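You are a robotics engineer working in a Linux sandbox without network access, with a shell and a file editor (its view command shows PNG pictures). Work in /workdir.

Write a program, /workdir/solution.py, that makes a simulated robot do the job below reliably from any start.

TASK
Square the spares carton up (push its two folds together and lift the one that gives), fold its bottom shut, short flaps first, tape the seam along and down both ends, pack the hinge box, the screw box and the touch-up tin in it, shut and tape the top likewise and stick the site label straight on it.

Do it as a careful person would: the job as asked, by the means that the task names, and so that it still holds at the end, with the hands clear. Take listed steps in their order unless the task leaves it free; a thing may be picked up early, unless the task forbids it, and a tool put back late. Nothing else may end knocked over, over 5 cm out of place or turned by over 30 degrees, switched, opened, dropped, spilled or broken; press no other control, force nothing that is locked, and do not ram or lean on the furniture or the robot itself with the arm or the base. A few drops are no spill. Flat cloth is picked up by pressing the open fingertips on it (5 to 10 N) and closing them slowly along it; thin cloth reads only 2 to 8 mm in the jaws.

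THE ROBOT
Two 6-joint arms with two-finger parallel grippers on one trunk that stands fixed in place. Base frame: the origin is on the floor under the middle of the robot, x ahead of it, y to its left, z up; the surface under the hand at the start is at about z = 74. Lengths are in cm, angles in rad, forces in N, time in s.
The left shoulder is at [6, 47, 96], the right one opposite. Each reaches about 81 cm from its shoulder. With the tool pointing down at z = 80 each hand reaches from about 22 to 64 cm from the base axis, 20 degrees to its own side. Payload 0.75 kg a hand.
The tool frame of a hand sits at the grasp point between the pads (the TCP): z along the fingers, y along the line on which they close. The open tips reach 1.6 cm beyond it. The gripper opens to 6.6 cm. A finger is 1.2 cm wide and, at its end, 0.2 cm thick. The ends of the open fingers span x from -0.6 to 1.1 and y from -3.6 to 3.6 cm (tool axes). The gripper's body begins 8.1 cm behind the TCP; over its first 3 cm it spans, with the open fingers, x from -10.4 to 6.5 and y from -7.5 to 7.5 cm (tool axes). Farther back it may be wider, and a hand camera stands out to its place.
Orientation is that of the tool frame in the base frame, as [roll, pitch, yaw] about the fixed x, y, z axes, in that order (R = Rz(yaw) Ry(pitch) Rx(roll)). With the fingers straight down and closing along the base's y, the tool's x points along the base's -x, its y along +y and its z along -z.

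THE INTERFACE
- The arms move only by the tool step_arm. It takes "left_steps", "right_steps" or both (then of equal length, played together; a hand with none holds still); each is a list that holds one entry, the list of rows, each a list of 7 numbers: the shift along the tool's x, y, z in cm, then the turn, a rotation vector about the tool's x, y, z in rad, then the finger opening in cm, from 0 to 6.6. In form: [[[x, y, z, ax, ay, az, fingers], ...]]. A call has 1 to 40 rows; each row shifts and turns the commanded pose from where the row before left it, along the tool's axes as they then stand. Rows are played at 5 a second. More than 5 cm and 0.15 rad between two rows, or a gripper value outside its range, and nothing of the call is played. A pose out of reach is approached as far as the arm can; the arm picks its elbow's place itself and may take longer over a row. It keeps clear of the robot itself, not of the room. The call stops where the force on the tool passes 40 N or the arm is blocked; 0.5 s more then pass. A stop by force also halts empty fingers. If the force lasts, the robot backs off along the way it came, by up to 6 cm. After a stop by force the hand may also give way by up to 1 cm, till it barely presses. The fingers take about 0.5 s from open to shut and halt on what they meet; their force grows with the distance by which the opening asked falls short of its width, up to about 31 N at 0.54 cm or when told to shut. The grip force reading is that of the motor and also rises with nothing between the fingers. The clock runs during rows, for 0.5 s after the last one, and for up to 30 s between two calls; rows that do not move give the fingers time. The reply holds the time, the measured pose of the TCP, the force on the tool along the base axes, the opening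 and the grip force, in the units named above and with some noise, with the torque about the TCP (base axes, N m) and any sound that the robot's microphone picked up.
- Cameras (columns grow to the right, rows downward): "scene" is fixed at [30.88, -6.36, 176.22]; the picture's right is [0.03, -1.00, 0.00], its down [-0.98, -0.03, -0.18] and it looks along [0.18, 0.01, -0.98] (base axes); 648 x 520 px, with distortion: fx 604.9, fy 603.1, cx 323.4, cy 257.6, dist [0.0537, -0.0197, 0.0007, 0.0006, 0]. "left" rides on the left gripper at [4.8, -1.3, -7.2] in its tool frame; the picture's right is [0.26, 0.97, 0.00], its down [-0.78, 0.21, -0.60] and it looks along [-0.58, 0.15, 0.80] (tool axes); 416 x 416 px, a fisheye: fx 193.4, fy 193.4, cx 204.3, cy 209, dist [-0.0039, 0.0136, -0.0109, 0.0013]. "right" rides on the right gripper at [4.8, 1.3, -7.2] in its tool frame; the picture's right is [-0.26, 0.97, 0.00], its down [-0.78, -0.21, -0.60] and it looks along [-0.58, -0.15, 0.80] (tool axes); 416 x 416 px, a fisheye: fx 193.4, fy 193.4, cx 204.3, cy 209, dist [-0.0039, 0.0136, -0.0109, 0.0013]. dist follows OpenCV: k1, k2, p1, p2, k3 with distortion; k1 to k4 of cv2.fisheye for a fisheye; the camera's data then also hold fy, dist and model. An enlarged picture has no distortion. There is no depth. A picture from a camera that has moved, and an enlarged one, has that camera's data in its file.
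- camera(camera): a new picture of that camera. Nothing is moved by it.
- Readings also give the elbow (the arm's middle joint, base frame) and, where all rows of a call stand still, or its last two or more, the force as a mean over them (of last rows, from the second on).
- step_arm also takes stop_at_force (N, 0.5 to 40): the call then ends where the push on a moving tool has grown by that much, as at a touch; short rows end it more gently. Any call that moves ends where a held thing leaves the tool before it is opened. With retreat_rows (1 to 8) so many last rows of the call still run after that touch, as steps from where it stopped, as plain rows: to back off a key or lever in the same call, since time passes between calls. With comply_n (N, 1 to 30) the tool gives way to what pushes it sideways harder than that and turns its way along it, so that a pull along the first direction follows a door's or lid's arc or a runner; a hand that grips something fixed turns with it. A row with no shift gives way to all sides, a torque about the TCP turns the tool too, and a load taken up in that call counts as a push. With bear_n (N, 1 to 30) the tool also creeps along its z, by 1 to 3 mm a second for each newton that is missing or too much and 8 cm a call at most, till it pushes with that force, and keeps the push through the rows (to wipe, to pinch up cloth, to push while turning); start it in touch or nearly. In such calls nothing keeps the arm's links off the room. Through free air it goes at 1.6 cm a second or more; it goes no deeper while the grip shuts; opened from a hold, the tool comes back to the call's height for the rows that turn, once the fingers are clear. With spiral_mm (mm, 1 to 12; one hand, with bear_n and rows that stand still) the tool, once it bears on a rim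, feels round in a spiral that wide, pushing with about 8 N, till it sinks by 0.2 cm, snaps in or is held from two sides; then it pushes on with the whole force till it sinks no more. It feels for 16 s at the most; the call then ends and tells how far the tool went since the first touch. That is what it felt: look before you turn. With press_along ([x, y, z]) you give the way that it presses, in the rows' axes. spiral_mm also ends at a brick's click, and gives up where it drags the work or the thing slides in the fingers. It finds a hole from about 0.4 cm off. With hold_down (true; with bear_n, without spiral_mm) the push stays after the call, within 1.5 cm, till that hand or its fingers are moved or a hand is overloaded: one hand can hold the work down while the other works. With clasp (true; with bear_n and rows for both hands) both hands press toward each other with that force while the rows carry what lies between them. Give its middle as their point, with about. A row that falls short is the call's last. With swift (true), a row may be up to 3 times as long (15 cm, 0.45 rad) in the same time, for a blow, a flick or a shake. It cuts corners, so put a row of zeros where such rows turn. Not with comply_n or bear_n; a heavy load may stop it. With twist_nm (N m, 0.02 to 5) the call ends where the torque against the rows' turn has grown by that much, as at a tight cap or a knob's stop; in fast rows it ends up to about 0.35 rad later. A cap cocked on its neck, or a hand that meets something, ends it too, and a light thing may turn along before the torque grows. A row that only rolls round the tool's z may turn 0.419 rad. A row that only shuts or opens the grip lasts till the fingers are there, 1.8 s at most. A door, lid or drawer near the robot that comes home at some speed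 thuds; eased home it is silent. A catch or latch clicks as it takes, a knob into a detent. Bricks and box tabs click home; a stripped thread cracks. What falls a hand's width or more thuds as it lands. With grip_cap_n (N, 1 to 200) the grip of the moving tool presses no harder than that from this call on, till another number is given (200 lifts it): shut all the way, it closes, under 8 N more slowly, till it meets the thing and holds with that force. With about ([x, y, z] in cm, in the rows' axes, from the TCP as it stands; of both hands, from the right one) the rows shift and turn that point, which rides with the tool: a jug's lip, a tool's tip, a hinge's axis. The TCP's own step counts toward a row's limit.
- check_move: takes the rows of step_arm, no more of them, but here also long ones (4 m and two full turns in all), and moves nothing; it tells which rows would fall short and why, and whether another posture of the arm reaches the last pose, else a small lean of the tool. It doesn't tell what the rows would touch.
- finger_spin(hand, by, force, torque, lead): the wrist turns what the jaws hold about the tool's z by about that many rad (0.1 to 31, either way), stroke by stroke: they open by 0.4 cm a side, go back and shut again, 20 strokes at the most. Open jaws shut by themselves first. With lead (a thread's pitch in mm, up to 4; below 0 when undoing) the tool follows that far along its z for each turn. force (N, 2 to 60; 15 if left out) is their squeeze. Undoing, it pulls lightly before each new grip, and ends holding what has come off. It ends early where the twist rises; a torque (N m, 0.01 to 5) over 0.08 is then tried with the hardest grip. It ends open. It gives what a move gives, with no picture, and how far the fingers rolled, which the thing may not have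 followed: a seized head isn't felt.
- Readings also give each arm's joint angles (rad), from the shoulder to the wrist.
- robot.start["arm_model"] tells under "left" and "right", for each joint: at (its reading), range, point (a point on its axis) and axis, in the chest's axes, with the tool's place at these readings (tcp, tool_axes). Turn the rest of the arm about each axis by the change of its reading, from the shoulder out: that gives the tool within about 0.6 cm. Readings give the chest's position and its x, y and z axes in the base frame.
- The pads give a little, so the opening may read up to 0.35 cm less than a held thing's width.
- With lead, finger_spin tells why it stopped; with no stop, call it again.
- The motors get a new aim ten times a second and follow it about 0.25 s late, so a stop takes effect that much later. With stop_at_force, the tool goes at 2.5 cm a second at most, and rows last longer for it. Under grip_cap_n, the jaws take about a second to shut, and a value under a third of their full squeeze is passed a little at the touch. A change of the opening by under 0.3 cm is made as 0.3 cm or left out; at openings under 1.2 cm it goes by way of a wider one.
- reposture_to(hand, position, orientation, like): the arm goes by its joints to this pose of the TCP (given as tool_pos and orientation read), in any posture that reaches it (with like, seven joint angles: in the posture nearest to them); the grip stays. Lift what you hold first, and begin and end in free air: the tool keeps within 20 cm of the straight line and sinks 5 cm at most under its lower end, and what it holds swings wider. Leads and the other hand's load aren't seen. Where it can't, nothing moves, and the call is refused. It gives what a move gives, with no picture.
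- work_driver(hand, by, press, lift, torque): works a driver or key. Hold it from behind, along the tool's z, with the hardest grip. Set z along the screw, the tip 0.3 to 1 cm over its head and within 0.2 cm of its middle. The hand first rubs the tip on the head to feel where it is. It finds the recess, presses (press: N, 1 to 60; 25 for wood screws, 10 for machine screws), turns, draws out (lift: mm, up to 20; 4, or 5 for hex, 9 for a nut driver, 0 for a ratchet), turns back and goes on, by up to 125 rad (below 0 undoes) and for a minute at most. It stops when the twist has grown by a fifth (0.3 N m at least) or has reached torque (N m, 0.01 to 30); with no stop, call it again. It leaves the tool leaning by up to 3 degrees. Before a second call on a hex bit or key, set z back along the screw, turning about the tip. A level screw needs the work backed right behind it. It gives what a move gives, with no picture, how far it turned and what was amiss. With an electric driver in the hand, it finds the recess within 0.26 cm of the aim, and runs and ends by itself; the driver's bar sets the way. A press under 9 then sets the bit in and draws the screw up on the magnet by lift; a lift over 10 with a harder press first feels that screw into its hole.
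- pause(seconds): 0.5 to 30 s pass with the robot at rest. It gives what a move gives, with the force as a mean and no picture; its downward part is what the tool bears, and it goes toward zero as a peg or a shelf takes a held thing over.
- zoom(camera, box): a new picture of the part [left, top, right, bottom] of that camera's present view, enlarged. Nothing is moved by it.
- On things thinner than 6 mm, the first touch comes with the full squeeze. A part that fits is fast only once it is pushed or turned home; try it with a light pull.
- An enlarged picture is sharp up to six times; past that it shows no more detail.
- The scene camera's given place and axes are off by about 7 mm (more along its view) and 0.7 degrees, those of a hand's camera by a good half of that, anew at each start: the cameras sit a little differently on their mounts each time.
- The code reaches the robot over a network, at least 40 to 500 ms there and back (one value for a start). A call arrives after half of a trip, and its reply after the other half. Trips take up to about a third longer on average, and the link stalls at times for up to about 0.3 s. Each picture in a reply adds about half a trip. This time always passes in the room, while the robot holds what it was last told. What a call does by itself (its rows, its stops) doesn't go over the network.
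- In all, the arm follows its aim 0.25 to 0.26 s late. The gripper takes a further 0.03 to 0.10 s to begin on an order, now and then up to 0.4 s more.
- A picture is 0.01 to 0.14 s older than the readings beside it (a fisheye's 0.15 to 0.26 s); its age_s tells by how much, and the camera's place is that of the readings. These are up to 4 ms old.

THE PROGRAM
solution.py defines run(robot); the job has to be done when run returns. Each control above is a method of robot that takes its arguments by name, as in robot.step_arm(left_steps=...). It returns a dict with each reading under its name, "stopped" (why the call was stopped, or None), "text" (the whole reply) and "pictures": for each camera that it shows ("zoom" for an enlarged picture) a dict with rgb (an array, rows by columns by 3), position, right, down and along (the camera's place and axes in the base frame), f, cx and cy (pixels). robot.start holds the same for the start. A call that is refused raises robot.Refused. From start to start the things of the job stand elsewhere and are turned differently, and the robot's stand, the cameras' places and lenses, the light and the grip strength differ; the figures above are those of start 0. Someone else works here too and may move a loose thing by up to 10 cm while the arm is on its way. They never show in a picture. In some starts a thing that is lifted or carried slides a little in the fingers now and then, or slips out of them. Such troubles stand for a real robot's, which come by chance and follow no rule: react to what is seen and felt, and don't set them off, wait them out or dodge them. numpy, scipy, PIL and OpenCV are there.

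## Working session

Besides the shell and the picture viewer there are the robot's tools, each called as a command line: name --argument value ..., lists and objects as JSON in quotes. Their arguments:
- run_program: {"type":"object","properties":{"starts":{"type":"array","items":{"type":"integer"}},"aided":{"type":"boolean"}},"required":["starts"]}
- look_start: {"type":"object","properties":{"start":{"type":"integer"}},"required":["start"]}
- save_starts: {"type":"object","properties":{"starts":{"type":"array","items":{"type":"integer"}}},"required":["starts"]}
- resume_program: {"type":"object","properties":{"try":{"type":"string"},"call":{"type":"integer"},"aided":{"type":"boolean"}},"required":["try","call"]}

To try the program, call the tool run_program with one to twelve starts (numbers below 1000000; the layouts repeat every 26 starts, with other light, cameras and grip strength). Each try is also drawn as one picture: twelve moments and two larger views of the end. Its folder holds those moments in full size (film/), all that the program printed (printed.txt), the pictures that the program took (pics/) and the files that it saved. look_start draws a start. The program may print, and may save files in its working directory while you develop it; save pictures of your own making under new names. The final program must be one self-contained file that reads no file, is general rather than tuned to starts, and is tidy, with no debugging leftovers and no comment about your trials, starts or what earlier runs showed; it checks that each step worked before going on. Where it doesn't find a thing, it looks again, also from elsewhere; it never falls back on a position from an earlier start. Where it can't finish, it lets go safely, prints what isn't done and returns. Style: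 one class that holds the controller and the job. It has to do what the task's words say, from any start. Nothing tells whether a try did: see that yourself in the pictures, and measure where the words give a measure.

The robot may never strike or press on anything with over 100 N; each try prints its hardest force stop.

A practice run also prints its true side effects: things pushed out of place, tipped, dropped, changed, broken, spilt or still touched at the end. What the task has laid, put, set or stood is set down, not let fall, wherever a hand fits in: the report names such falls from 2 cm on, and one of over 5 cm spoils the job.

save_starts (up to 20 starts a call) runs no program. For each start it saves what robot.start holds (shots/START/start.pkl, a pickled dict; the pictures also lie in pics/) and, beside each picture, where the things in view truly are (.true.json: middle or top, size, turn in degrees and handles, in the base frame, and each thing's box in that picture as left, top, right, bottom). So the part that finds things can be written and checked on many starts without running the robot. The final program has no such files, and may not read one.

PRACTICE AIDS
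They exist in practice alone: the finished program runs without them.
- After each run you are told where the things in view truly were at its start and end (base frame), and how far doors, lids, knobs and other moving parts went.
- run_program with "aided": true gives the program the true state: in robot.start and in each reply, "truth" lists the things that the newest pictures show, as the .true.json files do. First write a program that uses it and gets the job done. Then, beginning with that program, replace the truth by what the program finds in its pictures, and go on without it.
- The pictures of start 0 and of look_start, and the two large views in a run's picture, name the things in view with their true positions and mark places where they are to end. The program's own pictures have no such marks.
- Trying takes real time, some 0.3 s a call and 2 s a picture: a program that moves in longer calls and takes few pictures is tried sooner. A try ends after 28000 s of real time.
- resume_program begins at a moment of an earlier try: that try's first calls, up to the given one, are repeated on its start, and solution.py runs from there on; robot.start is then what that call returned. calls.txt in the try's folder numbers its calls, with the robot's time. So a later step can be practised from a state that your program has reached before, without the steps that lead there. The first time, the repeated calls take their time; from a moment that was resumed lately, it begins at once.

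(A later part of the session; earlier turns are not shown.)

```bash
cd /workdir/src; grep -n "^def \|^[A-Z_]* = " 25_scripts.py; sed -n '/^def gun_grip/,/^def label_grip/p' 25_scripts.py
```

```text
9:REMARKS = ('passes', 'sway', 'rests', 'holding', 'rolls', 'settle', 'feel', 'load')
10:BLADE = np.array([0, -3.3, 1.6])  # the end of a pad of the open hand
11:ROLLER = np.array([14.1, -5.2, 3.1])
12:GUN_BALLS = np.array([(3.65, 0.9, 2.9, 6), (10.5, -2.5, 2.9, 2.9), (14.1, -5.2, 1.5, 1.4), (14.1, -5.2, 4.7, 1.4), (-13.5, -1.75, 2.8, 1.9)])
13:LABEL_LOAD = dict(NO_LOAD, balls=np.array([(x, -0.27 * z, z, 1.8) for z in (5, 10) for x in (-2.5, 2.5, 2 + z / 2)]))
14:LABEL_START = np.array([4.1, -4.2, 0])  # over which point of the lid the label's near edge hangs at first
15:ROLLS = (72, -72, 62, -62, 50, -50)  # how far the gun may be rolled before it is lifted
16:TWISTS = (0, 5, -5, 10, -10, 15, -15)  # and how far it may be turned on the table
17:DRAGS = [({'left': (left, 9.5, 0.9), 'right': (right, -17, 1.3)}, lean) for lean in (15, 28, 40) for right in (6, -2) for left in (-11, -6, 0)]
18:NEAR_GUN = ('plate', 'carton', 'leaflet')
19:DEEPEST = {'inverted': 135, 'upright': 127}  # how far the short flaps can be bent in
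20:RESTING = {state: 0.56 * (angle - 9.5) for state, angle in DEEPEST.items()}  # and where they spring back to
21:TAILS = {'inverted': 5.2, 'upright': 4.0}  # how far down the near end the tape gun's roller goes
22:NEAR = {'inverted': 14, 'upright': 24}  # the gun's usual slope there
23:TAPING = {'heel': (0, -4, -8, -12), 'near': range(3, 34, 3),
25:PLACES = {'hinge box': (-7, -20), 'screw box': (6.7, 19), 'tin': (0.3, 0)}  # where along the seam each is packed, and the hand's roll there
26:DRIFT = {'inverted': np.array([0.3, -1, 3.5]), 'upright': np.zeros(3)}  # how the carton gives way while its long flaps are folded
27:PITCH = 26  # the lean at which the hand's cameras fit between the long flaps
28:FLAP_OF = {'left': 0, 'right': 1}  # the short flap next to each hand while the seam runs across
31:def both(make, *values):
36:def unloaded(*hands):
40:def opened(width, hands=HANDS):
44:def pinching(frame, along, out, lean, side=1):
49:def nudging(rim, i, angle, along=0, lean=45, swing=0, out=6.3):
56:def at_fold(spot, hand, across, up, lean, corner=-0.6):
62:def leaning(hand, point, lean):
68:def flat_points(spot):
72:def dragging(start, end, places, lean=15):
88:def blade(spot, across, up, lean=18):
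93:def arc(spot, angle, radius=16.8):
100:def swinging(spot, angles, forces=(5,), brace=(0, 0), **more):
107:def squeezing(spot, height):
121:def levering(spot):
126:def lowering(spot):
133:def propping(spot):
140:def beside(spot, aside):
144:def raising(start, aside):
157:def shoving(start, end):
166:def standing_up(spot, turn, end):
194:def gripping(spot):
200:def squaring(spot, aside):
207:def creasing(state, spot):
225:def carrying(state, start, end, splay=0, lean=35):
241:def tucking(rim):
263:def closing(rim, lean=45, swing=15):
291:def taping(state, spot, grip, far=(141, 0), near=27, heel=0, prised=0, aside=0):
338:def retracing(before, step, gain):
346:def gun_grip(turn=0):
351:def tipped(spot, roll, up=0):
358:def fetching(spot, turn, roll):
367:def returning(spot, grip, roll):
377:def gun_load(grip):
382:def taking(name, spot, hold, draw, tilt):
392:def goods_hold(name, along, turn, pitch):
396:def goods_load(name, hold):
402:def setting_down(way, width):
409:def parking(name, spot, hold):
413:def packing(name, spot, height=2.4):
422:def drawing(state, start, end):
432:def label_grip(turn=-15):
437:def peeling(spot, grip):
447:def clasping(hand, pivot, roll, slope, away=0.0, twist=0):
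454:def sliding(start, end, roll=0, slope=32):
468:def flipping(start, end):
489:def on_label(rim, along, across, up=0.0):
494:def dabbing(rim, places):
500:def labelling(rim, grip):
512:def smoothing(rim):
def gun_grip(turn=0):
    """The hand on the gun's handle, close to the roll, in the gun's frame."""
    return pose(HANDLE, Rz(turn) @ Rx(180))


def tipped(spot, roll, up=0):
    """The gun rolled on to its edge and drawn within reach. Lifted flat, it would swing nose down between the pads."""
    way = (shoulder('right') - placed(spot)[:3, 3]) * [1, 1, 0]
    step = abs(sin(roll)) * (6.1 * Z + max(0, norm(way) - 44) * unit(way)) + up * Z
    return shifted(placed(spot) @ pose((HANDLE - Rx(roll) @ HANDLE) * Y, Rx(roll)), step)


def fetching(spot, turn, roll):
    """The right hand takes the gun, rolls it on to its edge and lifts it."""
    grip = gun_grip(turn)
    return [dict(right=tipped(spot, 0, 10) @ grip, jaws={'right': 5.5}, free=True), dict(right=tipped(spot, 0, 6) @ grip, speed=8, settle=['right']),
            dict(right=tipped(spot, 0) @ grip, speed=8, stop_at_force=18),
            dict(jaws={'right': 0}, wait=3, grip_cap_n=200),
            dict(right=[tipped(spot, share * roll) @ grip for share in (0.25, 0.5, 0.75, 1)] + [tipped(spot, roll, 8) @ grip], speed=8, load=gun_load(grip))]


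def returning(spot, grip, roll):
    """Lays the gun down where it was."""
    up = max(0, HANDLE[2] - grip[2, 3])
    return [dict(right=tipped(spot, roll, 8) @ grip, free=True),
            dict(right=[tipped(spot, share * roll, up + 0.3) @ grip for share in (1, 0.75, 0.5, 0.25, 0)], speed=8),
            dict(right=tipped(spot, 0, up) @ grip, load=NO_LOAD),
            dict(jaws={'right': 3.8}, wait=3),
            dict(right=tipped(spot, 0, 10) @ grip)]


def gun_load(grip):
    held = inv(grip)
    return {'balls': carried(held, GUN_BALLS), 'point': app(held, ROLLER), 'weight': 3.5, 'middle': app(held, [2, 0, 2.9]), 'dip': 0.4}


def taking(name, spot, hold, draw, tilt):
    """The left hand takes one of the goods with this hold and lifts it, after drawing it aside. Tilted, it reaches farther."""
    T = placed(spot, TABLE + abs(tilt) / 30) @ hold @ pose(tilt / 64 * Y, Rx(tilt))
    box = np.array(list(itertools.product(np.linspace(-0.5, 0.5, 5), (-0.5, 0.5), (0.5, 1)))) * GOODS[name]
    return [dict(left=shifted(T, 9 * Z), jaws={'left': 6.6}, free=True), dict(left=shifted(T, 4.5 * Z), speed=8, settle=['left']),
            dict(left=T, speed=8, stop_at_force=18),
            dict(jaws={'left': 0}, wait=6, grip_cap_n=15),
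            dict(left=[shifted(T, draw + 0.6 * Z), shifted(T, draw + 8 * Z)], speed=10, passes=app(placed(spot), box) + draw + 2 * Z)]


def goods_hold(name, along, turn, pitch):
    return pose(R=Rz(turn)) @ pose([along, 0, GOODS[name][2] - 1.2], axes(X * sin(pitch) - Z * cos(pitch), -X))


def goods_load(name, hold):
    length, width, height = GOODS[name]
    balls = np.array([(x, 0, height / 2, 0.58 * width) for x in np.linspace(width - length, length - width, 3) / 2])
    return dict(NO_LOAD, balls=carried(inv(hold), balls), weight=1.5)


def setting_down(way, width):
    """The left hand lowers what it holds through these poses, lets go and goes back the same way."""
    return [dict(left=way[0], free=True), dict(left=way[1:-1], speed=10), dict(left=way[-1], speed=4),
            dict(left=way[-1], jaws={'left': width + 1.1}, wait=3, load=NO_LOAD),
            dict(left=[back(way[-1], 3), *way[-3::-1]], speed=10)]


def parking(name, spot, hold):
    return setting_down([placed(spot, TABLE + up) @ hold for up in (8, 5, 2, 0.15)], GOODS[name][1])


def packing(name, spot, height=2.4):
    """Lowers one of the goods, held at this height over its bottom, between the upright flaps."""
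    def hand(share, up):
        along, roll = np.multiply(PLACES[name], share)
        place = [along, np.interp(up, (2, 6, 12, 20), (-2.2, -2.5, -2.7, -1.6)), up + height * cos(roll) + GOODS[name][1] / 2 * abs(sin(roll))]
        return placed(spot, TABLE + 1) @ pose(place, Ry(-roll) @ Rz(-90) @ axes(X * sin(PITCH) - Z * cos(PITCH), -X))
    return setting_down([hand(0, 20), hand(0.3, 12), hand(0.9, 6), hand(1, 2), hand(1, 0)], GOODS[name][1])


def drawing(state, start, end):
    """The right hand presses on the lid of the taped carton and draws it along; bottom up, that works only along the seam."""
    def hand(spot, up):
        return placed(spot, RIM[state]) @ tip_at([0, -1.5, up], axes(-Z * cos(12) - Y * sin(12), Y), (0.6, 0, 1.6))
    return [dict(right=hand(start, 4), jaws={'right': 6.6}, free=True),
            dict(right=[hand(start, 0)] * 2, push={'right': [0 * Z, (-18 if state == 'upright' else -8) * Z]}, speed=6),
            dict(right=hand(end, 0), speed=5, passes=hull(placed(end), RIM[state] - TABLE, 0), rests=footprint(end) - 2 * X),
            dict(right=[hand(end, up) for up in (0, 5)], push=unloaded('right'))]


def label_grip(turn=-15):
```

```bash
cd /workdir; cat cx.py; cat c.sh; ls runs/115_start151; grep -n "STEP\|saved\|pkl" runs/115_start151/log.txt | head -40
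```

```text
"""cx.py RUN...: one line per taping: cells ('.' = rip at once, digit = coaxes, X = silent, _ = skipped, /n = prised)"""
import sys,glob,re
for r in sys.argv[1:]:
  for d in sorted(glob.glob(f'/workdir/runs/{r}_start*')):
    out=[];last=0
    for l in open(d+'/log.txt'):
        w=l.split()
        if l.startswith('####'): st=w[1]
        if l.startswith('  slip'): sw=w[-1]
        if l.startswith('  style'): sty=','.join(re.findall(r'-?\d+',l))
        if l.startswith('  cell'):
            n=int(w[1])
            if n==2: out.append(f'{d.split("start")[1]}:{st} sw{sw} {sty} '); last=0
            if n in (6,23): out[-1]+=' | '
            out[-1]+=('' if n>25 else 'X' if w[3]=='None' else '_' if 'rip' not in w else w[2] if w[2]!='0' else '.')+('r' if n>25 and 'rip' in w else '')+(f'S{n}' if 'snap' in w else '')
            if abs(int(w[4])-last)>1: last=int(w[4]); out[-1]+=f'({last})'
        if 'TROUBLE' in l and out and st in ('6','13'): out[-1]+=' !'+l[8:36]
    print(*out,sep='\n')
#!/bin/bash
# c.sh RUN_START FROM,TO [width]: compact log
sed -n $2p /workdir/runs/${1/_/_start}/log.txt | sed -e 's/  */ /g' -e 's/\[ /[/g' -e 's/\.\([] ]\)/\1/g' -e 's/ \]/]/g' -e 's/:[0-9]* / /' | cut -c1-${3:-170}; echo
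1.pkl
10.pkl
11.pkl
12.pkl
13.pkl
13t.pkl
14.pkl
15.pkl
16.pkl
17.pkl
2.pkl
3.pkl
4.pkl
5.pkl
6.pkl
6t.pkl
7.pkl
8.pkl
9.pkl
calls.txt
dump
film
film.png
fric.txt
log.txt
pics
printed.txt
solution.py
```

```bash
cd /workdir/src; sed -n 17,28p 25_scripts.py; sed -n 288,346p 25_scripts.py; cd ..; for s in 151 146; do awk '/^#### 13/,/^#### 14/' runs/115_start$s/log.txt | grep -n "" | sed -n '1,200p' | grep "cell\|slip\|style" | sed -e 's/  */ /g' | cut -c1-150; done
```

```text
DRAGS = [({'left': (left, 9.5, 0.9), 'right': (right, -17, 1.3)}, lean) for lean in (15, 28, 40) for right in (6, -2) for left in (-11, -6, 0)]
NEAR_GUN = ('plate', 'carton', 'leaflet')
DEEPEST = {'inverted': 135, 'upright': 127}  # how far the short flaps can be bent in
RESTING = {state: 0.56 * (angle - 9.5) for state, angle in DEEPEST.items()}  # and where they spring back to
TAILS = {'inverted': 5.2, 'upright': 4.0}  # how far down the near end the tape gun's roller goes
NEAR = {'inverted': 14, 'upright': 24}  # the gun's usual slope there
TAPING = {'heel': (0, -4, -8, -12), 'near': range(3, 34, 3),
          'far': sorted(itertools.product(range(115, 166, 5), (0, 4, 8)), key=lambda style: 2 * style[1] - style[0])}
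PLACES = {'hinge box': (-7, -20), 'screw box': (6.7, 19), 'tin': (0.3, 0)}  # where along the seam each is packed, and the hand's roll there
DRIFT = {'inverted': np.array([0.3, -1, 3.5]), 'upright': np.zeros(3)}  # how the carton gives way while its long flaps are folded
PITCH = 26  # the lean at which the hand's cameras fit between the long flaps
FLAP_OF = {'left': 0, 'right': 1}  # the short flap next to each hand while the seam runs across
            dict(right=back(right(90)[0], 8), push={'right': 0 * Z, 'left': -26 * Z})]


def taping(state, spot, grip, far=(141, 0), near=27, heel=0, prised=0, aside=0):
    """Rolls the gun up the far end, along the seam and down the near end, and tips its blade into the tape; the left hand keeps the carton still.

    Far (with a swing that brings the wrist nearer) and near are the gun's slopes at the ends, heel is its tilt on the lid. Unless it lies
    well back at the ends, the push prises the jaws open; prised is how far that has turned it in them.
    """
    def roller(along, up, slope, tilt=0):
        R = Rz(np.interp(along, (-11, -5), (-far[1], 0))) @ Rx(tilt) @ axes(Y, -X * cos(slope) - Z * sin(slope))
        return rim @ tip_at([along, aside, up], R, ROLLER) @ grip

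    def far_end(along, depth, less=0):
        roll_on_table = 118 + 5 * (RIM[state] - TABLE - depth)
        return roller(along, 0.29 * prised - depth, min(far[0], roll_on_table) - less)

    def lid(along, up, slope):
        return roller(along, up, slope, heel * ramp(along, -11, -3)) @ pose(R=Rz(prised))

    def near_end(along, depth):
        slope = max(-10, near - 3.2 * (TAILS[state] - depth))
        return roller(along, -depth, slope, np.clip(1.3 * (slope - 15), 0, 16))

    def lifted(*poses):
        return dict(right=poses, push=unloaded('right'), speed=6)

    def pressed(force, way, poses):
        return [dict(right=T, push={'right': rim[:3, :3] @ force}, speed=5, rolls=rim[:3, :3] @ way) for T in poses]

    def seam(first, last):
        return pressed(-8 * Z, X, [lid(min(along + 0.8, 1.15 * along + 1.8, 11.6), 1.3, 79 - along) for along in range(first, last + 1, 2)])
    rim, tail = placed(spot, RIM[state]), TAILS[state]
    hold = nudging(rim, 3, 90, 3, 43, 25, 3.1)
    return [dict(right=far_end(-16, 5, 12), free=True, load=gun_load(grip)),
            dict(lifted(far_end(-14.4, 4.7, 3)), settle=['right']),
            *pressed(7 * X, Z, [far_end(-13.6, depth) for depth in (4.5, 2.2, 0.4)]),
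            lifted(far_end(-13.9, 0.4, 2), far_end(-14, -2.2, 14), lid(-12.4, 2.5, 105), lid(-11.2, 2.4, 90)),
            *seam(-11, -3),
            dict(push=unloaded('left')),
            dict(left=back(hold, 5), jaws={'left': 0}, free=True), dict(left=hold, speed=8),
            dict(push={'left': -19 * Z}),
            *seam(-1, 11),
            dict(lifted(lid(11.8, 1.9, 67), roller(14.4, 2, 35), near_end(14.6, 1.1)), push={'right': 0 * Z, 'left': -24 * Z}),
            *pressed(-7 * X, -Z, [near_end(13.6, depth) for depth in np.linspace(1.3, tail, 3)]),
            dict(right=[near_end(13.6, tail), roller(13.6, -tail, 62)], push={'right': -2 * rim[:3, 0]}, speed=8),
            lifted(roller(18, -3, 58), roller(19, 9, 62)),
            dict(push=unloaded('left')), dict(left=back(hold, 5))]


def retracing(before, step, gain):
    """Rolls over the last stretch of the tape again, so much harder and a little farther."""
    T, force = step['right'], step['push']['right']
    start = before['right'] if 'rolls' in before else T
    return [dict(push=unloaded('right')),
            dict(right=[shifted(start, -0.5 * unit(force)), start, shifted(T, 0.5 * step['rolls'])], push={'right': np.outer((0, gain, gain), force)}, speed=5)]


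def gun_grip(turn=0):
55: slip [0.45 0.46 0.47 0.3 0.14 0.08] roller [-0.08 0. -0.71] swing 2.1
57: style {'heel': 0, 'near': 27, 'far': (165, 4)}
60: slip [0.77 0.77 0.76 0.78 0.6 0.2 ] roller [ 0.17 0. -0.75] swing 1.8
62: style {'heel': 0, 'near': 27, 'far': (165, 4)}
66: cell 2 0 0 0 rip
73: cell 3 2 1.1 9 rip
76: cell 4 0 1.1 9 rip
80: cell 6 0 1.1 0 rip
83: cell 7 0 1.1 0 rip
86: cell 8 0 1.1 0 rip
92: cell 9 1 1.1 0 rip rip
95: cell 10 0 1.1 0 rip
108: cell 15 3 0.0 0 rip
115: cell 16 2 1.1 0 rip
129: cell 17 6 None 0
144: cell 18 6 -0.5 0 rip
147: cell 19 0 -0.5 0 rip
150: cell 20 0 -0.5 0 rip
153: cell 21 0 -0.5 0 rip
157: cell 23 0 -0.5 6 rip
159: cell 24 0 -0.5 7
161: cell 25 0 -0.5 7
165: cell 27 0 -0.5 6 snap
55: slip [0.49 0.5 0.5 0.51 0.14 0.26] roller [ 0.29 0. -0.76] swing 2.9
57: style {'heel': 0, 'near': 27, 'far': (160, 4)}
60: slip [0.78 0.75 0.75 0.47 0.26 0.22] roller [ 0.22 0. -1. ] swing 3.1
62: style {'heel': 0, 'near': 27, 'far': (160, 4)}
66: cell 2 0 0 0 rip
74: cell 3 2 1.1 9 rip rip
77: cell 4 0 1.1 9 rip
81: cell 6 0 1.1 0 rip
87: cell 7 1 1.1 0 rip rip rip
94: cell 8 2 2.2 0 rip
108: cell 9 6 None 0
111: cell 10 0 2.2 0 rip
124: cell 15 3 1.1 0 rip
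135: cell 16 4 1.1 0 rip
149: cell 17 6 None 0
164: cell 18 6 -0.5 0 rip
167: cell 19 0 -0.5 0 rip
170: cell 20 0 -0.5 0 rip
173: cell 21 0 -0.5 0 rip
177: cell 23 0 -0.5 6 rip
179: cell 24 0 -0.5 6
181: cell 25 0 -0.5 6
185: cell 27 0 -0.5 5 snap
```

```bash
cd /workdir; cat src/dev_overlay.py | sed -n 1,235p; cat src/x_job.py; cat src/st.sh
```

```text
# ================================================================ development overlay
import os, pickle, sys, time
np.set_printoptions(precision=2, suppress=True, linewidth=220)


def log(*a):
    with open('log.txt', 'a') as f:
        print(*a, file=f)


class Dev(Packer):
    TRACE = ()
    share = []

    def __init__(self, robot, state=None):
        self.calls, self.things, self.stage = 0, {}, ''
        if state:
            self.robot = robot
            self.__dict__.update(pickle.load(open(state, 'rb'))); self.errors['known'] = np.zeros(6); self.heard = []
            self.load = {h: NO_LOAD if not len(l['balls']) else l if l['weight'] else LABEL_LOAD for h, l in self.load.items()}
            self.__dict__.setdefault('planned', {}); self.__dict__.setdefault('rest', dict.fromkeys(HANDS, REST)); self.obstacles.update(STAND)
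            self.latest = []; self.__dict__.setdefault('random', np.random.default_rng(0)); self.__dict__.setdefault('possible', ()); self.__dict__.setdefault('in_hand', None); self.__dict__.setdefault('state', [n for n in CARTON if n in self.spots][-1])
        else:
            super().__init__(robot)
            self.truths(robot.start)
        self.number = -1

    def save(self, name):
        d = {k: v for k, v in self.__dict__.items() if k not in ('robot', 'script', 'latest')}
        d['now'] = {k: v for k, v in self.now.items() if k != 'pictures'}
        pickle.dump(d, open(name + '.pkl', 'wb'))
        log(f'== {name} call {self.calls} t {self.now["time"]:.0f}')

    def truths(self, r):
        for t in r.get('truth', []):
            self.things[t['name'].replace('spares carton ', '')] = dict(t, call=self.calls)

    def where(self):
        f, out = sys._getframe(2), []
        while f:
            if f.f_code.co_name not in ('call', 'move', 'travel', 'grip', 'relax', 'where', 'run', 'look', 'looks', '<listcomp>', 'wrapped', 'play', 'approach', 'withdraw', '<module>', '<lambda>') and 'solution' in f.f_code.co_filename:
                out.append(f'{f.f_code.co_name}:{f.f_lineno}')
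            f = f.f_back
        return out[0] if out else ''

    def call(self, name, **k):
        self.calls += 1
        r = super().call(name, **k)
        self.truths(r)
        if name in ('camera', 'zoom'):
            for cam, p in r['pictures'].items():
                os.makedirs('dump', exist_ok=True)
                pickle.dump(dict(pic=p, src=k['camera'], now={a: v for a, v in self.now.items() if a != 'pictures'}, things=self.things, errors=self.errors,
                                 grey=self.grey, spots=self.spots, where=self.where(), calls=self.calls), open(f'dump/{self.calls:04d}_{k["camera"]}.pkl', 'wb'))
        else:
            extra = [l for l in r['text'].split('\n') if l and not l.startswith(('left_', 'right_', 'time', 'chest', 'left joints', 'right joints', 'stops so far'))]
            if extra:
                log('  NOTE', self.calls, ' | '.join(extra)[:230])
        return r

    def play(self, script, first=0, last=None):
        w = self.why(script)
        if w and w != self.__dict__.get('script'): log('  tight', self.where(), w)
        self.script = w
        super().play(script, first, last)

    def report(self, e):
        import traceback
        log('TROUBLE', e, [(t.name, t.lineno) for t in traceback.extract_tb(e.__traceback__) if t.name not in ('attempt', 'move', 'play')])
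        self.call('camera', camera='scene'); self.angles()
        self.mishaps = self.__dict__.get('mishaps', []) + [(self.number, str(e)[:30])]
        if self.mishaps.count(self.mishaps[-1]) > 2: log('FAILED repeatedly'); raise KeyboardInterrupt

    def confirm(self, colour, points, complaint):
        maps, weights = self.overhead(self.latest, np.array([points]), [colour])
        log('  confirm', colour, ''.join('-' if w < .3 else str(min(9, int(m * 10))) for m, w in zip(maps[colour][0], weights.sum(axis=0)[0])))
        super().confirm(colour, points, complaint)

    def seam(self, view, rim):
        r = super().seam(view, rim); log('  seam', view['camera'], np.round(r, 2)); return r

    def label_error(self, name, place, views):
        self.share = []
        try: e = super().label_error(name, place, views)
        finally: log('  label shares', np.round([s[name] for s in self.share], 2))
        t, c = self.things.get('site label'), self.things.get('inside')
        log('  label', name, e.round(1), 'true yaw', t and c and round(wrap(t['yaw'] + 90 - c['yaw'], 180), 1))
        return e

    def attempt(self, step, check, hands=HANDS, tries=5):
        name = '_'.join([step.func.__name__, step.args[0].split()[0]]) if hasattr(step, 'func') else step.__name__
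        if hands != HANDS:
            self.save(f'{self.number}t')
            return super().attempt(step, check, hands, tries)
        self.number += 1
        if self.number < FIRST: return
        if self.number >= LAST: raise KeyboardInterrupt
        import resource; log(f'#### {self.number} {name} t={self.now["time"]:.0f} cpu={time.process_time():.0f} mem={resource.getrusage(resource.RUSAGE_SELF).ru_maxrss // 1024}')
        try: super().attempt(step, check, hands, tries)
        except Exception as e:
            self.report(e); log('FAILED', name); raise
        self.angles(); self.save(str(self.number + 1))
        if name == 'plan': log(self.edges, self.stations)
        if name == 'lay_gun_aside' and PEEK: self.peek(self.state)

    def why(b, script, lim=0.6):
        out = {}
        def put(k, v):
            if v < lim: out[k] = min(out.get(k, 9), round(float(v), 1))
        post, _, _ = b.trace(script)
        for h in HANDS:
            q = None; jaw = b.jaw[h]; load = b.load[h]
            for n, st in enumerate(script):
                jaw = st.get('jaws', {}).get(h, jaw); ps = st.get(h, [])
                for T in [ps] if isinstance(ps, np.ndarray) else ps:
                    load = st.get('load', load); T = inv(footing(h, b.errors[h])) @ T
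                    if st.get('free') or q is None:
                        q = post[n] if st.get('free') else b.q[h]; sg = np.sign(q[4])
                    q, r = ik_near(h, T, q); put(f'{h[0]}{n}reach', r + .3); put(f'{h[0]}{n}strength', strength(h, q, load['weight'])); m = q - b.errors[h][:6]; d = np.minimum(m - LIMITS[:, 0], LIMITS[:, 1] - m)
                    put(f'{h[0]}{n}j{d.argmin()+1}', 25 * d.min()); put(f'{h[0]}{n}sing', 4.3 * min(sg * q[4], sg * m[4]))
                    B = b.balls(h, q, jaw, load)
                    for o in FIXED:
                        if o in b.obstacles and not (o == 'gun' and any('load' in s and s['load']['weight'] > 3 for s in script)) and not (o == 'label' and any(s.get('load') is LABEL_LOAD for s in script)): g = gaps(B, b.obstacles[o]); put(f'{h[0]}{n}{o}#{g.argmin()}', g.min() + lim)
        for n, st in enumerate(script):
            if 'passes' in st:
                for o in (*FIXED, *GOODS):
                    if o in b.obstacles: put(f'c{n}{o}', gap(np.column_stack([st['passes'], 0 * st['passes'][:, 0] + st.get('sway', 0)]), b.obstacles[o]) + lim)
            if 'rests' in st: put(f'rest{n}', st['rests'][:, 0].min() - b.edges[0] + 3.5 + lim)
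        return ' '.join(f'{k}={v if k[-1] in "hg" or k[-2] == "j" else round(v - lim, 1)}' for k, v in out.items())

    def move(self, left=None, right=None, **k):
        try:
            super().move(left, right, **k)
        finally:
            out = [f'[{self.calls}] {self.where()}']
            for h, g in zip(HANDS, (left, right)):
                if g is not None or h in (k.get('jaws') or {}) or h in (k.get('push') or {}):
                    M = self.tool(h)
                    out.append(f"{h[0].upper()} p{M[:3, 3].round(1)} e{(M[:3, 3] - self.aim(h)[:3, 3]).round(1)} F{np.round(self.now[h + '_force'])} w{self.width(h)}")
            if self.load['right']['weight'] > 3 and right is not None:
                st = 'upright' if 'upright' in self.spots else 'inverted'; K = inv(placed(self.spots[st], RIM[st]))
                G = K @ self.tool('right') @ inv(self.grip_on_gun)
                out.append(f"roller {app(G, ROLLER).round(1)} aim {app(K @ self.aim('right') @ inv(self.grip_on_gun), ROLLER).round(1)} s{math.degrees(math.atan2(-G[2, 0], -G[0, 0])):.0f}")
            log(*out)
            with open('fric.txt', 'a') as f:
                for h, g in zip(HANDS, (left, right)):
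                    if g is not None:
                        m = self.motors(h); print(h[0], self.where().split(':')[0], self.calls, round(norm(self.push[h]), 1), self.load[h]['weight'], k.get('speed', 18), *m.round(3), *self.trail[h].round(2), *(1000 * (m - ik_near(h, self.sent[h], m)[0])).round(1), file=f)
        if self.where().split(':')[0] in self.TRACE:
            if self.load['right']['weight'] > 3: right is not None and self.true_roller()
            else: self.call('camera', camera='scene'); self.angles()

    def true_spot(self, name):
        T = self.things
        if name in RIM and 'inside' in T:
            t = T['inside']; f = 'bottom' if name == 'inverted' else 'top'
            return np.array([*t['top'][:2], self.spots[name][2] + wrap(t['yaw'] - self.spots[name][2], 180), T['left wall']['now']]
                            + [T.get(f'{w} {f} flap', {}).get('now', np.nan) for w in ('left', 'right', 'front', 'back')])
        k, dy = {'flat': ('spares carton', 90), 'lying': ('spares carton', 90), 'hinge box': ('hinge box', 0), 'screw box': ('screw box', 90), 'tin': ('touch-up tin', 0),
                 'gun': ('red tape gun', 0), 'label': ('site label', 90)}.get(name, (None, 0))
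        if k in T:
            return np.array([*T[k]['centre'][:2], wrap(T[k]['yaw'] + dy)] + ([T['left wall']['now']] if name == 'lying' else []), float)

    def fit(self, views, spots, reaches, calibrate=False):
        r = super().fit(views, spots, reaches, calibrate)
        if not isinstance(self.share, list): self.share = []
        self.share.append(r[1])
        return r

    def find(self, name, views, *a, **k):
        self.share = []
        ok = super().find(name, views, *a, **k); t = self.true_spot(name)
        log(f'  find {name} {"" if ok else "FAILED"} share {np.round([s[name] for s in self.share], 2)} {self.spots[name].round(1)} true {None if t is None else t.round(1)}')
        return ok

    def identify(self):
        self.share = []
        state = super().identify(); t = self.true_spot(state)
        log('  identify', state, [(k, round(v, 2)) for s in self.share for k, v in s.items()], self.spots[state].round(1), 'true', None if t is None else t.round(1))
        return state

    def stage_(self, name, *a):
        log(f'#### {name} {a} t={self.now["time"]:.0f} cpu={time.process_time():.0f}')
        getattr(self, name)(*a)
        self.angles(); self.save('_'.join([name, *[x.split()[0] for x in a if isinstance(x, str)]]))

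    def snap(self, size=56):
        p = self.robot.start['pictures']['scene'] if 'scene0' not in self.__dict__ else self.scene0
        t = self.things['inside']['top']
        d = np.array([t[0], t[1], 86]) - p['position']; z = d @ p['along']
        u, v, r = p['cx'] + p['f'] * (d @ p['right']) / z, p['cy'] + p['f'] * (d @ p['down']) / z, size / 2 * p['f'] / z
        self.call('zoom', camera='scene', box=[int(b) for b in (max(0, u - r * 1.24), max(0, v - r), min(647, u + r * 1.24), min(519, v + r))])
        self.angles()

    def angles(self):
        ab = lambda n: ''.join(w[0] for w in n.split())
        new = {n: t for n, t in self.things.items() if t['call'] == self.calls}
        s = ' '.join(f"{ab(n)}={t['now']:.0f}" for n, t in sorted(new.items(), key=lambda x: x[0].split()[::-1]) if 'now' in t)
        for n, t in new.items():
            if n in ('spares carton', 'inside'):
                s += f" | {n[:6]} {t.get('centre', t.get('top'))} y{t.get('yaw')} t{t.get('tilt')}"
        log('       T', s)


    def check_grip(self):
        self.share = []
        super().check_grip(); G = inv(self.grip_on_gun @ inv(gun_grip()))
        log('  slip', np.round([s['slip'] for s in self.share], 2), 'roller', app(G, ROLLER) - ROLLER, 'swing', round(math.degrees(math.atan2(G[0, 2], G[0, 0])), 1))
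        if 'red tape gun' in self.things: self.gun_truth()

    def tape_script(self):
        s = super().tape_script(); log('  style', s.keywords); return s

    def lay_tape(self, script, number, aside):
        c, h = self.calls, len(self.heard); r = super().lay_tape(script, number, aside)
        if 'rolls' in script()[number] or self.heard[h:]: log('  cell', number, (self.calls - c - 1) // 2, r, round(self.prised()), *self.heard[h:])
        return r

    def gun_truth(self):
        g = self.things['red tape gun']; G = inv(self.tool('right') @ inv(self.grip_on_gun))
        a, h = app(G, np.add(g['centre'], [.45, .45, 0])), app(G, np.add(g['handles'][0], [.45, .45, 0]))
        log(f"  gun in hand (age {self.calls - g['call']}): centre {(a - [0, 0, 2.9]).round(1)} handle {(h - [-9.3, -1.7, 2.9]).round(1)} pivot {math.degrees(math.atan2((h - a)[2], (a - h)[0])):.1f}")

    def true_roller(self):
        self.call('camera', camera='scene'); g = self.things['red tape gun']; t = self.true_spot(self.state)
        c, h = np.array(g['centre']), np.array(g['handles'][0]); x = unit(c - h); z = (self.tool('right') @ inv(self.grip_on_gun))[:3, 2]
        R = axes(z - x * (z @ x), x) @ Rz(-math.degrees(math.atan2(1.7, 9.3))); G = inv(placed(t, RIM[self.state])) @ pose(c, R)
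        log(f"     TRUE roller {app(G, ROLLER - [0, 0, 2.9]).round(1)} s{math.degrees(math.atan2(-G[2, 0], -G[0, 0])):.0f} carton {t[:4]} age {self.calls - g['call']}")

    def peek(self, state):
        K = placed(self.spots[state], RIM[state])
        for hand, T in (('left', pose(app(K, [23, -3, 6]), Rz(-35) @ DOWN)), ('right', pose(app(K, [-23, 3, 5]), Ry(-35) @ Rz(150) @ DOWN))):
            try: self.travel(hand, T, 6.6); self.look(hand); self.withdraw(hand)
            except RuntimeError as e: log('peek', e)

REPLAN, PEEK = False, True
Dev.TRACE = ()


def run(robot):
    import traceback
    b = Dev(robot, STATE)
    if STATE and FIRST > 1 and REPLAN: b.plan(); log(b.stations)
    if STATE and STATE.endswith('t.pkl') and STATE[-6].isdigit(): b.fold_longs = lambda: (b.__dict__.pop('fold_longs'), b.find_seam())
    if STATE and FIRST > 6: b.stations.setdefault(('gun', 'inverted'), b.spots['gun'])
    try:
        b.work()
    except KeyboardInterrupt:
        pass
    except Exception as e:
        log('FAILED', repr(e), [(t.name, t.lineno) for t in traceback.extract_tb(e.__traceback__)][1:])


STATE, FIRST, LAST = None, 0, 99
#!/bin/bash
# st.sh RUN_DIR|- STATE_NAME FIRST LAST : build the dev program resuming from a saved state
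cd /workdir/src; s=None; [ "$1" != - ] && s="'/workdir/runs/$1/$2.pkl'" && grep "^== $2 " ../runs/$1/log.txt
sed -i "s|^STATE, FIRST, LAST = .*|STATE, FIRST, LAST = $s, $3, $4|" x_job.py; python3 mk.py x_job.py
```

```bash
cd /workdir; f(){ awk "/^#### $2/,/^#### $3/" runs/115_start$1/log.txt | awk '/cell 21/,/cell 27/' | sed -e 's/  */ /g' -e 's/\[ /[/g' | cut -c1-190; echo; }; f 144 6 7; f 151 13 14; f 147 13 14; grep -h "grip strength\|grasp" runs/115_start1{44,51,47}/log.txt | head
```

```text
 cell 21 1 0 0 rip
 NOTE 268 heard: rip
[268] lay_tape:2021 L p[38.1 -3.4 94.6] e[-0.2 -0.3 0. ] F[-1. -1. 22.] w0.0 R p[10.7 6.8 92.7] e[0.1 -0.3 -0.3] F[1. -6. -1.] w2.18 roller [14.4 0. -1.1] aim [14.6 0. -1.1] s-8
 cell 22 0 0 0 rip
 NOTE 269 heard: rip
[269] lay_tape:2021 R p[10.9 6.4 93. ] e[-0.5 -0.1 -0. ] F[-7. 11. -11.] w2.18 roller [14. 0. -1.1] aim [13.6 0. -1.3] s-7
 cell 23 0 0 0 rip
 NOTE 270 heard: rip
[270] lay_tape:2021 R p[11.2 6.3 93. ] e[-0.5 -0.1 0.1] F[-8. 10. -10.] w2.18 roller [13.9 -0. -2.8] aim [13.6 0. -3.3] s-1
 cell 24 0 0 0 rip
[271] lay_tape:2021 R p[11.8 5.9 92.9] e[-0.3 -0.2 0. ] F[-8. 10. -9.] w2.24 roller [13.7 0.1 -4.9] aim [13.6 -0. -5.2] s5
[272] lay_tape:2028 R p[11.9 5.9 92.8] e[-0.2 -0.2 -0.1] F[-1. 5. -10.] w2.21
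[273] lay_tape:2028 R p[12.1 5.8 92.3] e[-0. -0.3 -0. ] F[-7. 5. -1.] w2.28 roller [13.4 0.1 -5.3] aim [13.6 -0. -5.7] s5
[274] lay_tape:2028 R p[12.3 5.8 92. ] e[0.2 -0.3 -0.3] F[-0. -2. -1.] w2.31
[275] lay_tape:2028 R p[12.1 4.8 92.3] e[0.5 -0.4 -0.1] F[-6. 6. -1.] w2.38 roller [12.9 1.1 -5.5] aim [13.6 1.1 -5.7] s5
[276] lay_tape:2028 R p[12. 4.7 91.9] e[0.5 -0.5 -0.4] F[-1. -1. -2.] w2.38
[277] lay_tape:2028 R p[13.4 6.7 92.3] e[0.8 -0.3 -0.1] F[-5. 4. -1.] w2.38 roller [12.7 -1. -5.4] aim [13.6 -1.1 -5.7] s5
[278] lay_tape:2028 R p[12.9 6.6 91.7] e[0.2 -0.4 -0.6] F[0. -1. -2.] w2.38
[279] lay_tape:2028 R p[12.7 5.7 92.2] e[0.6 -0.4 -0.2] F[-4. 3. -1.] w2.38 roller [12.7 0.2 -5.5] aim [13.6 -0. -5.7] s5
[280] lay_tape:2028 R p[12.6 5.7 92. ] e[0.5 -0.4 -0.3] F[1. -2. -1.] w2.38
[281] lay_tape:2028 R p[11.9 4.4 92.1] e[0.6 -0.4 -0.3] F[-6. 4. -0.] w2.38 roller [12.8 1.7 -5.6] aim [13.6 1.6 -5.7] s5
[282] lay_tape:2028 R p[11.7 4.3 91.9] e[0.4 -0.4 -0.4] F[-1. 0. -2.] w2.38
[283] lay_tape:2028 R p[13.8 7.1 92.1] e[0.8 -0.4 -0.3] F[-6. 5. -2.] w2.38 roller [12.6 -1.5 -5.6] aim [13.6 -1.6 -5.7] s5
 cell 25 6 None 9
[284] lay_tape:2021 R p[22.1 -0.3 104.6] e[-0.1 -0.2 -0. ] F[-0. 8. -5.] w2.38 roller [13.1 0.1 -5.1] aim [13.6 0. -5.2] s60
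 NOTE 285 heard: snap
[285] lay_tape:2021 R p[17.2 2.7 118. ] e[-0.4 0. -0.8] F[-0. 1. -8.] w2.35 roller [19. 0.4 8.3] aim [19. 0. 9.] s61
 cell 27 0 0 7 snap

 cell 21 0 -0.5 0 rip
[508] lay_tape:2021 L p[42.3 -4.4 86.3] e[0. -0.3 0.1] F[-2. 3. 26.] w0.0 R p[17.2 6.3 91.3] e[0.2 -0.1 -0.6] F[0. -5. -0.] w2.2 roller [14.3 -0.5 -1.5] aim [14.6 -0.5 -1.1] s17
 NOTE 509 heard: rip
[509] lay_tape:2021 R p[18.8 5.7 91.6] e[0.8 -0.2 -0.3] F[-4. 9. -10.] w2.32 roller [12.6 -0.6 -1.2] aim [13.6 -0.5 -1.3] s17
 cell 23 0 -0.5 6 rip
[510] lay_tape:2021 R p[20.3 6. 91.2] e[1.1 -0.4 -0.3] F[-3. 2. -9.] w2.34 roller [12.2 -0.5 -2.5] aim [13.6 -0.5 -2.7] s21
 cell 24 0 -0.5 7
[511] lay_tape:2021 R p[21.9 6.5 90.6] e[1.4 -0.5 -0.3] F[-3. 3. -9.] w2.34 roller [12. -0.6 -3.9] aim [13.6 -0.5 -4. ] s25
 cell 25 0 -0.5 7
[512] lay_tape:2021 R p[26.8 -0.5 97.4] e[0.4 -0.1 -0.3] F[1. 7. -8.] w2.32 roller [12.5 -0.6 -4.1] aim [13.6 -0.5 -4. ] s60
 NOTE 513 heard: snap
[513] lay_tape:2021 R p[21.5 2.8 109.8] e[-0.4 0.2 -0.9] F[0. 1. -9.] w2.32 roller [19. -0.4 8.2] aim [19. -0.5 9. ] s61
 cell 27 0 -0.5 6 snap

 cell 21 0 0 0 rip
[429] lay_tape:2021 L p[42.1 -4. 86.2] e[-0.1 -0.3 0. ] F[-5. 4. 21.] w0.0 R p[17.4 6.8 92. ] e[0.4 -0. 0.1] F[-0. -5. -0.] w2.18 roller [14.2 -0. -1. ] aim [14.6 0. -1.1] s18
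 NOTE 430 heard: rip
[430] lay_tape:2021 R p[18.2 6.3 92.2] e[0.2 -0.1 0.4] F[-7. 9. -9.] w2.23 roller [13.3 -0.1 -0.8] aim [13.6 -0. -1.3] s18
 cell 23 0 0 1 rip
 NOTE 431 heard: rip
[431] lay_tape:2021 R p[19.8 6.6 91.8] e[0.6 -0.2 0.4] F[-6. 4. -9.] w2.27 roller [13. 0. -2.2] aim [13.6 0. -2.7] s22
 cell 24 0 0 3 rip
 NOTE 432 heard: rip
[432] lay_tape:2021 R p[21.4 7.2 91.2] e[0.9 -0.2 0.4] F[-5. 3. -9.] w2.27 roller [12.8 -0. -3.6] aim [13.6 0. -4. ] s26
 cell 25 0 0 3 rip
 NOTE 433 heard: snap
[433] lay_tape:2021 R p[26.5 -0.2 97.7] e[0.3 -0.2 0.1] F[0. 9. -9.] w2.27 roller [13.2 0.1 -3.9] aim [13.6 0. -4. ] s62
 cell 26 0 0 3 snap
[434] lay_tape:2021 R p[22.2 2.9 110.4] e[0.4 -0.1 -0.3] F[-1. 1. -9.] w2.27 roller [18.4 0. 8.8] aim [19. -0. 9.] s61
[435] lay_tape:2021 L p[42.2 -4.1 86.2] e[-0.1 -0.3 0. ] F[-4. 5. 4.] w0.0
[436] lay_tape:2021 L p[43. -0.4 90.2] e[0.3 -0. 0.3] F[6. -7. -3.] w0.0
 T btf=90 ftf=90 ltf=90 rtf=90 bw=92 lw=88 rw=88 | spares [36.8, -18.8, 79.2] y146.0 t90
== 14 call 436 t 970
#### 14 lay_gun_aside t=970 cpu=42 mem=219
```

```bash
cd /workdir; ls runs | head -12; ls runs/00[12]*/pics | head -40; grep -n "HANDLE" src/*.py | head -5; cat src/45_planning.py; cat src/x_cut.py
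```

```text
003_start1
003_start11
003_start6
003_start8
004_start1
005_start3
006_start3
007_start0
007_start26
008_start1
008_start10
009_start26
src/20_shapes.py:6:HANDLE = np.array([-3.45, -1.75, 2.3])  # where the gun is held
src/20_shapes.py:61:    return pose(HANDLE + [slip[0], 0, slip[1]], Ry(slip[2])) @ pose(-HANDLE)
src/25_scripts.py:348:    return pose(HANDLE, Rz(turn) @ Rx(180))
src/25_scripts.py:355:    return shifted(placed(spot) @ pose((HANDLE - Rx(roll) @ HANDLE) * Y, Rx(roll)), step)
src/25_scripts.py:369:    up = max(0, HANDLE[2] - grip[2, 3])

    # ------------------------------------------------------------ planning

    def trace(self, script):
        """Follows a script on paper: the postures for its free steps, what each pose has to spare (cm) and the balls that it sweeps."""
        postures, spares, swept = {}, [], []
        for hand in HANDS:
            runs, jaw, load = [], self.jaw[hand], self.load[hand]
            for number, step in enumerate(script):
                jaw, poses = step.get('jaws', {}).get(hand, jaw), step.get(hand, [])
                for T in [poses] if isinstance(poses, np.ndarray) else poses:
                    load = step.get('load', load)
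                    if step.get('free') or not runs:
                        runs.append((number, []))
                    runs[-1][1].append((inv(footing(hand, self.errors[hand])) @ T, jaw, load))
            for number, run in runs:
                qs, spare = self.chain(hand, [T for T, _, _ in run], 0)
                if min(spare) < 1:
                    qs, spare = max((qs, spare), self.chain(hand, [T for T, _, _ in run], 1), key=lambda option: np.minimum(option[1], 1).sum())
                postures[number] = qs[0]
                for room, q, (_, jaw, load) in zip(spare, qs, run):
                    swept.append(self.balls(hand, q, jaw, load))
                    spares.append(min(room, strength(hand, q, load['weight']), gap(swept[-1][:HAND_BALLS], STAND['plate']) + 0.9))
        swept += [np.insert(step['passes'], 3, step.get('sway', 0), axis=1) for step in script if 'passes' in step]
        return postures, spares, swept

    def chain(self, hand, poses, flipped):
        qs, spare = [ik(hand, poses[0], flipped)[0]], []
        for T in poses:
            q, reach = ik_near(hand, T, qs[-1])
            qs.append(q)
            bend = (q[4] - np.array([0, self.errors[hand][4]])) * (-1 if flipped else 1)
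            wrist = min(np.interp(bend.min(), (-2, 0.07, 0.14, 0.27, 2), (-40, 0.6, 1.3, 2, 40)), 2.5 * (math.pi - abs(q[3] - qs[-2][3])))
            spare.append(min(reach + 0.3, 25 * self.room(hand, q), wrist))
        return qs[1:], spare

    def margins(self, script, names):
        """All that a script has to spare: in reach, which weighs most, from these obstacles and on the table's top."""
        _, spares, swept = self.trace(script)
        starts, balls = np.cumsum([0] + [len(b) for b in swept[:-1]]), np.vstack(swept)
        clear = np.min([gaps(balls, obstacle) for name, obstacle in (self.obstacles | self.planned).items() if name in names], axis=0)
        support = [step['rests'][:, 0].min() - self.edges[0] + 3.5 for step in script if 'rests' in step]
        return np.r_[np.minimum(spares, 4 * np.array(spares) - 4.4), np.minimum.reduceat(clear, starts), support]

    def arrange(self, script, usual):
        """The values (x, y, yaw, ...) near the usual ones that leave the script most room."""
        def values(x):
            return np.array(usual) + (x - 10) * np.array([2, 2, 4, 2, 2, 2])[:len(x)]

        def shortfalls(x):
            return np.r_[np.maximum(0, 2 - self.margins(script(values(x)), FIXED)) ** 1.5, 0.1 * (x - 10)]
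        results = []
        for first in ((0, 0), (-2, -2), (0, -3), (-1, 2), (0, 4)):
            results.append(least_squares(shortfalls, 10 + np.pad(first, (0, len(usual) - 2)), diff_step=0.003, x_scale=0.1,
                                         xtol=0.003, ftol=0.02, max_nfev=12))
            if results[-1].fun.max() < 2.5:
                break
        return values(min(results, key=lambda result: result.cost).x)

    def choose(self, script, options, names):
        """The first of the options that leaves the script room enough, else the one that leaves most; and that room."""
        best = (math.inf,)
        for option in options:
            margins = self.margins(script(*option), names)
            if margins.min() > 0.8:
                return option, margins.min()
            best = min(best, ((np.maximum(0, 1.5 - margins) ** 6).sum(), option, margins.min()), key=lambda entry: entry[0])
        return best[1:]

    def best(self, script, options, names=('plate', 'label', 'leaflet')):
        return script(*self.choose(script, options, names)[0])

    def play(self, script, first=0, last=None):
        """Carries out a script, or this part of it."""
        postures, spares, _ = self.trace(script)
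        if min(spares, default=1) < 0.6:
            raise RuntimeError('the work is out of reach')
        shifts = dict.fromkeys(HANDS, 0 * Z)
        for number, step in list(enumerate(script))[first:last]:
            hand = 'left' if 'left' in step else 'right'
            self.load[hand] = step.get('load', self.load[hand])
            if step.get('free'):
                jaw = step.get('jaws', self.jaw)[hand]
                if jaw != self.jaw[hand] or np.abs(postures[number] - self.q[hand]) @ SWEEP > 5:
                    self.travel(hand, postures[number], jaw)
            else:
                self.move(**{key: [shifted(T, shifts[key]) for T in np.reshape(value, (-1, 4, 4))] if key in HANDS else value
                             for key, value in step.items() if key not in REMARKS})
            self.settle(*step.get('settle', ()))
            for hand in step.get('feel', ()):
                shifts[hand] = (self.tool(hand) - self.aim(hand))[2, 3] * Z
                if shifts[hand][2] > 0.4:
                    raise RuntimeError(f'the {hand} hand did not come down to the table')
            if any(not 0.05 < self.width(hand) < 0.9 for hand in step.get('holding', ())):
                raise RuntimeError('a flap is not in the jaws')

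REPLAN, PEEK, FIRST, LAST = False, False, 0, 99


def run(robot):
    b = Dev(robot, '/workdir/runs/101_start39/6t.pkl')
    state = b.state; rim = placed(b.spots[state], RIM[state])
    b.take_gun(); b.check_grip()
    s = taping(state, b.spots[state], b.grip_on_gun, 150, 3); b.play(s, 0, 1); b.check_grip()
    s = taping(state, b.spots[state], b.grip_on_gun, 150, 3); b.play(s, 0, len(s) - 3)

    def roller(along, up, slope): return rim @ tip_at([along, 0, up], axes(Y, -X * cos(slope) - Z * sin(slope)), ROLLER) @ b.grip_on_gun

    def go(name, marks, force=0):
        out = []
        for m in marks:
            b.heard = []
            Packer.move(b, right=roller(*m), push={'right': -force * rim[:3, 0]}, speed=6)
            p = app(inv(rim) @ b.tool('right') @ inv(b.grip_on_gun), ROLLER)
            out.append(f'{np.round(m, 1).tolist()}>{p[0]:.1f}' + ''.join(' ' + h.upper() for h in b.heard))
            if 'snap' in b.heard: break
        log('EXP', name, *out)

    def press():
        go('back', [(17, -1.1, 10), (14.6, -1.1, -7)]); go('press', [(13.6, -1.1, -7), (13.6, -2.7, -2), (13.6, -4.6, 3)], 7)
    L = lambda a, c, n: [tuple(v) for v in np.linspace(a, c, n + 1)[1:]]
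    try:
        go('D', [(13.9, -4.3, 3)] + L((13.9, -4.3, 3), (17, -2, 42), 4) + L((17, -2, 42), (21, 0, 55), 3) + L((21, 0, 55), (19, 4, 62), 3) + L((19, 4, 62), (19, 14, 62), 5))
        press(); go('A', [(13.9, -4.3, s) for s in range(3, 72, 5)])
        press(); go('B', [(17, -4.3, s) for s in range(3, 72, 5)])
        press(); go('E', [(13.6, -4.3, s) for s in range(3, 72, 5)], 2)
        press(); go('B2', [(15.3, -4.3, s) for s in range(3, 72, 5)])
        press(); go('C', [(14 + d, -4.3, 3) for d in range(0, 9, 2)] + [(22, -4.3 + d, 3) for d in range(2, 20, 2)])
    except RuntimeError as e:
        log('EXP fail', e)ls: cannot access 'runs/00[12]*/pics': No such file or directory
```

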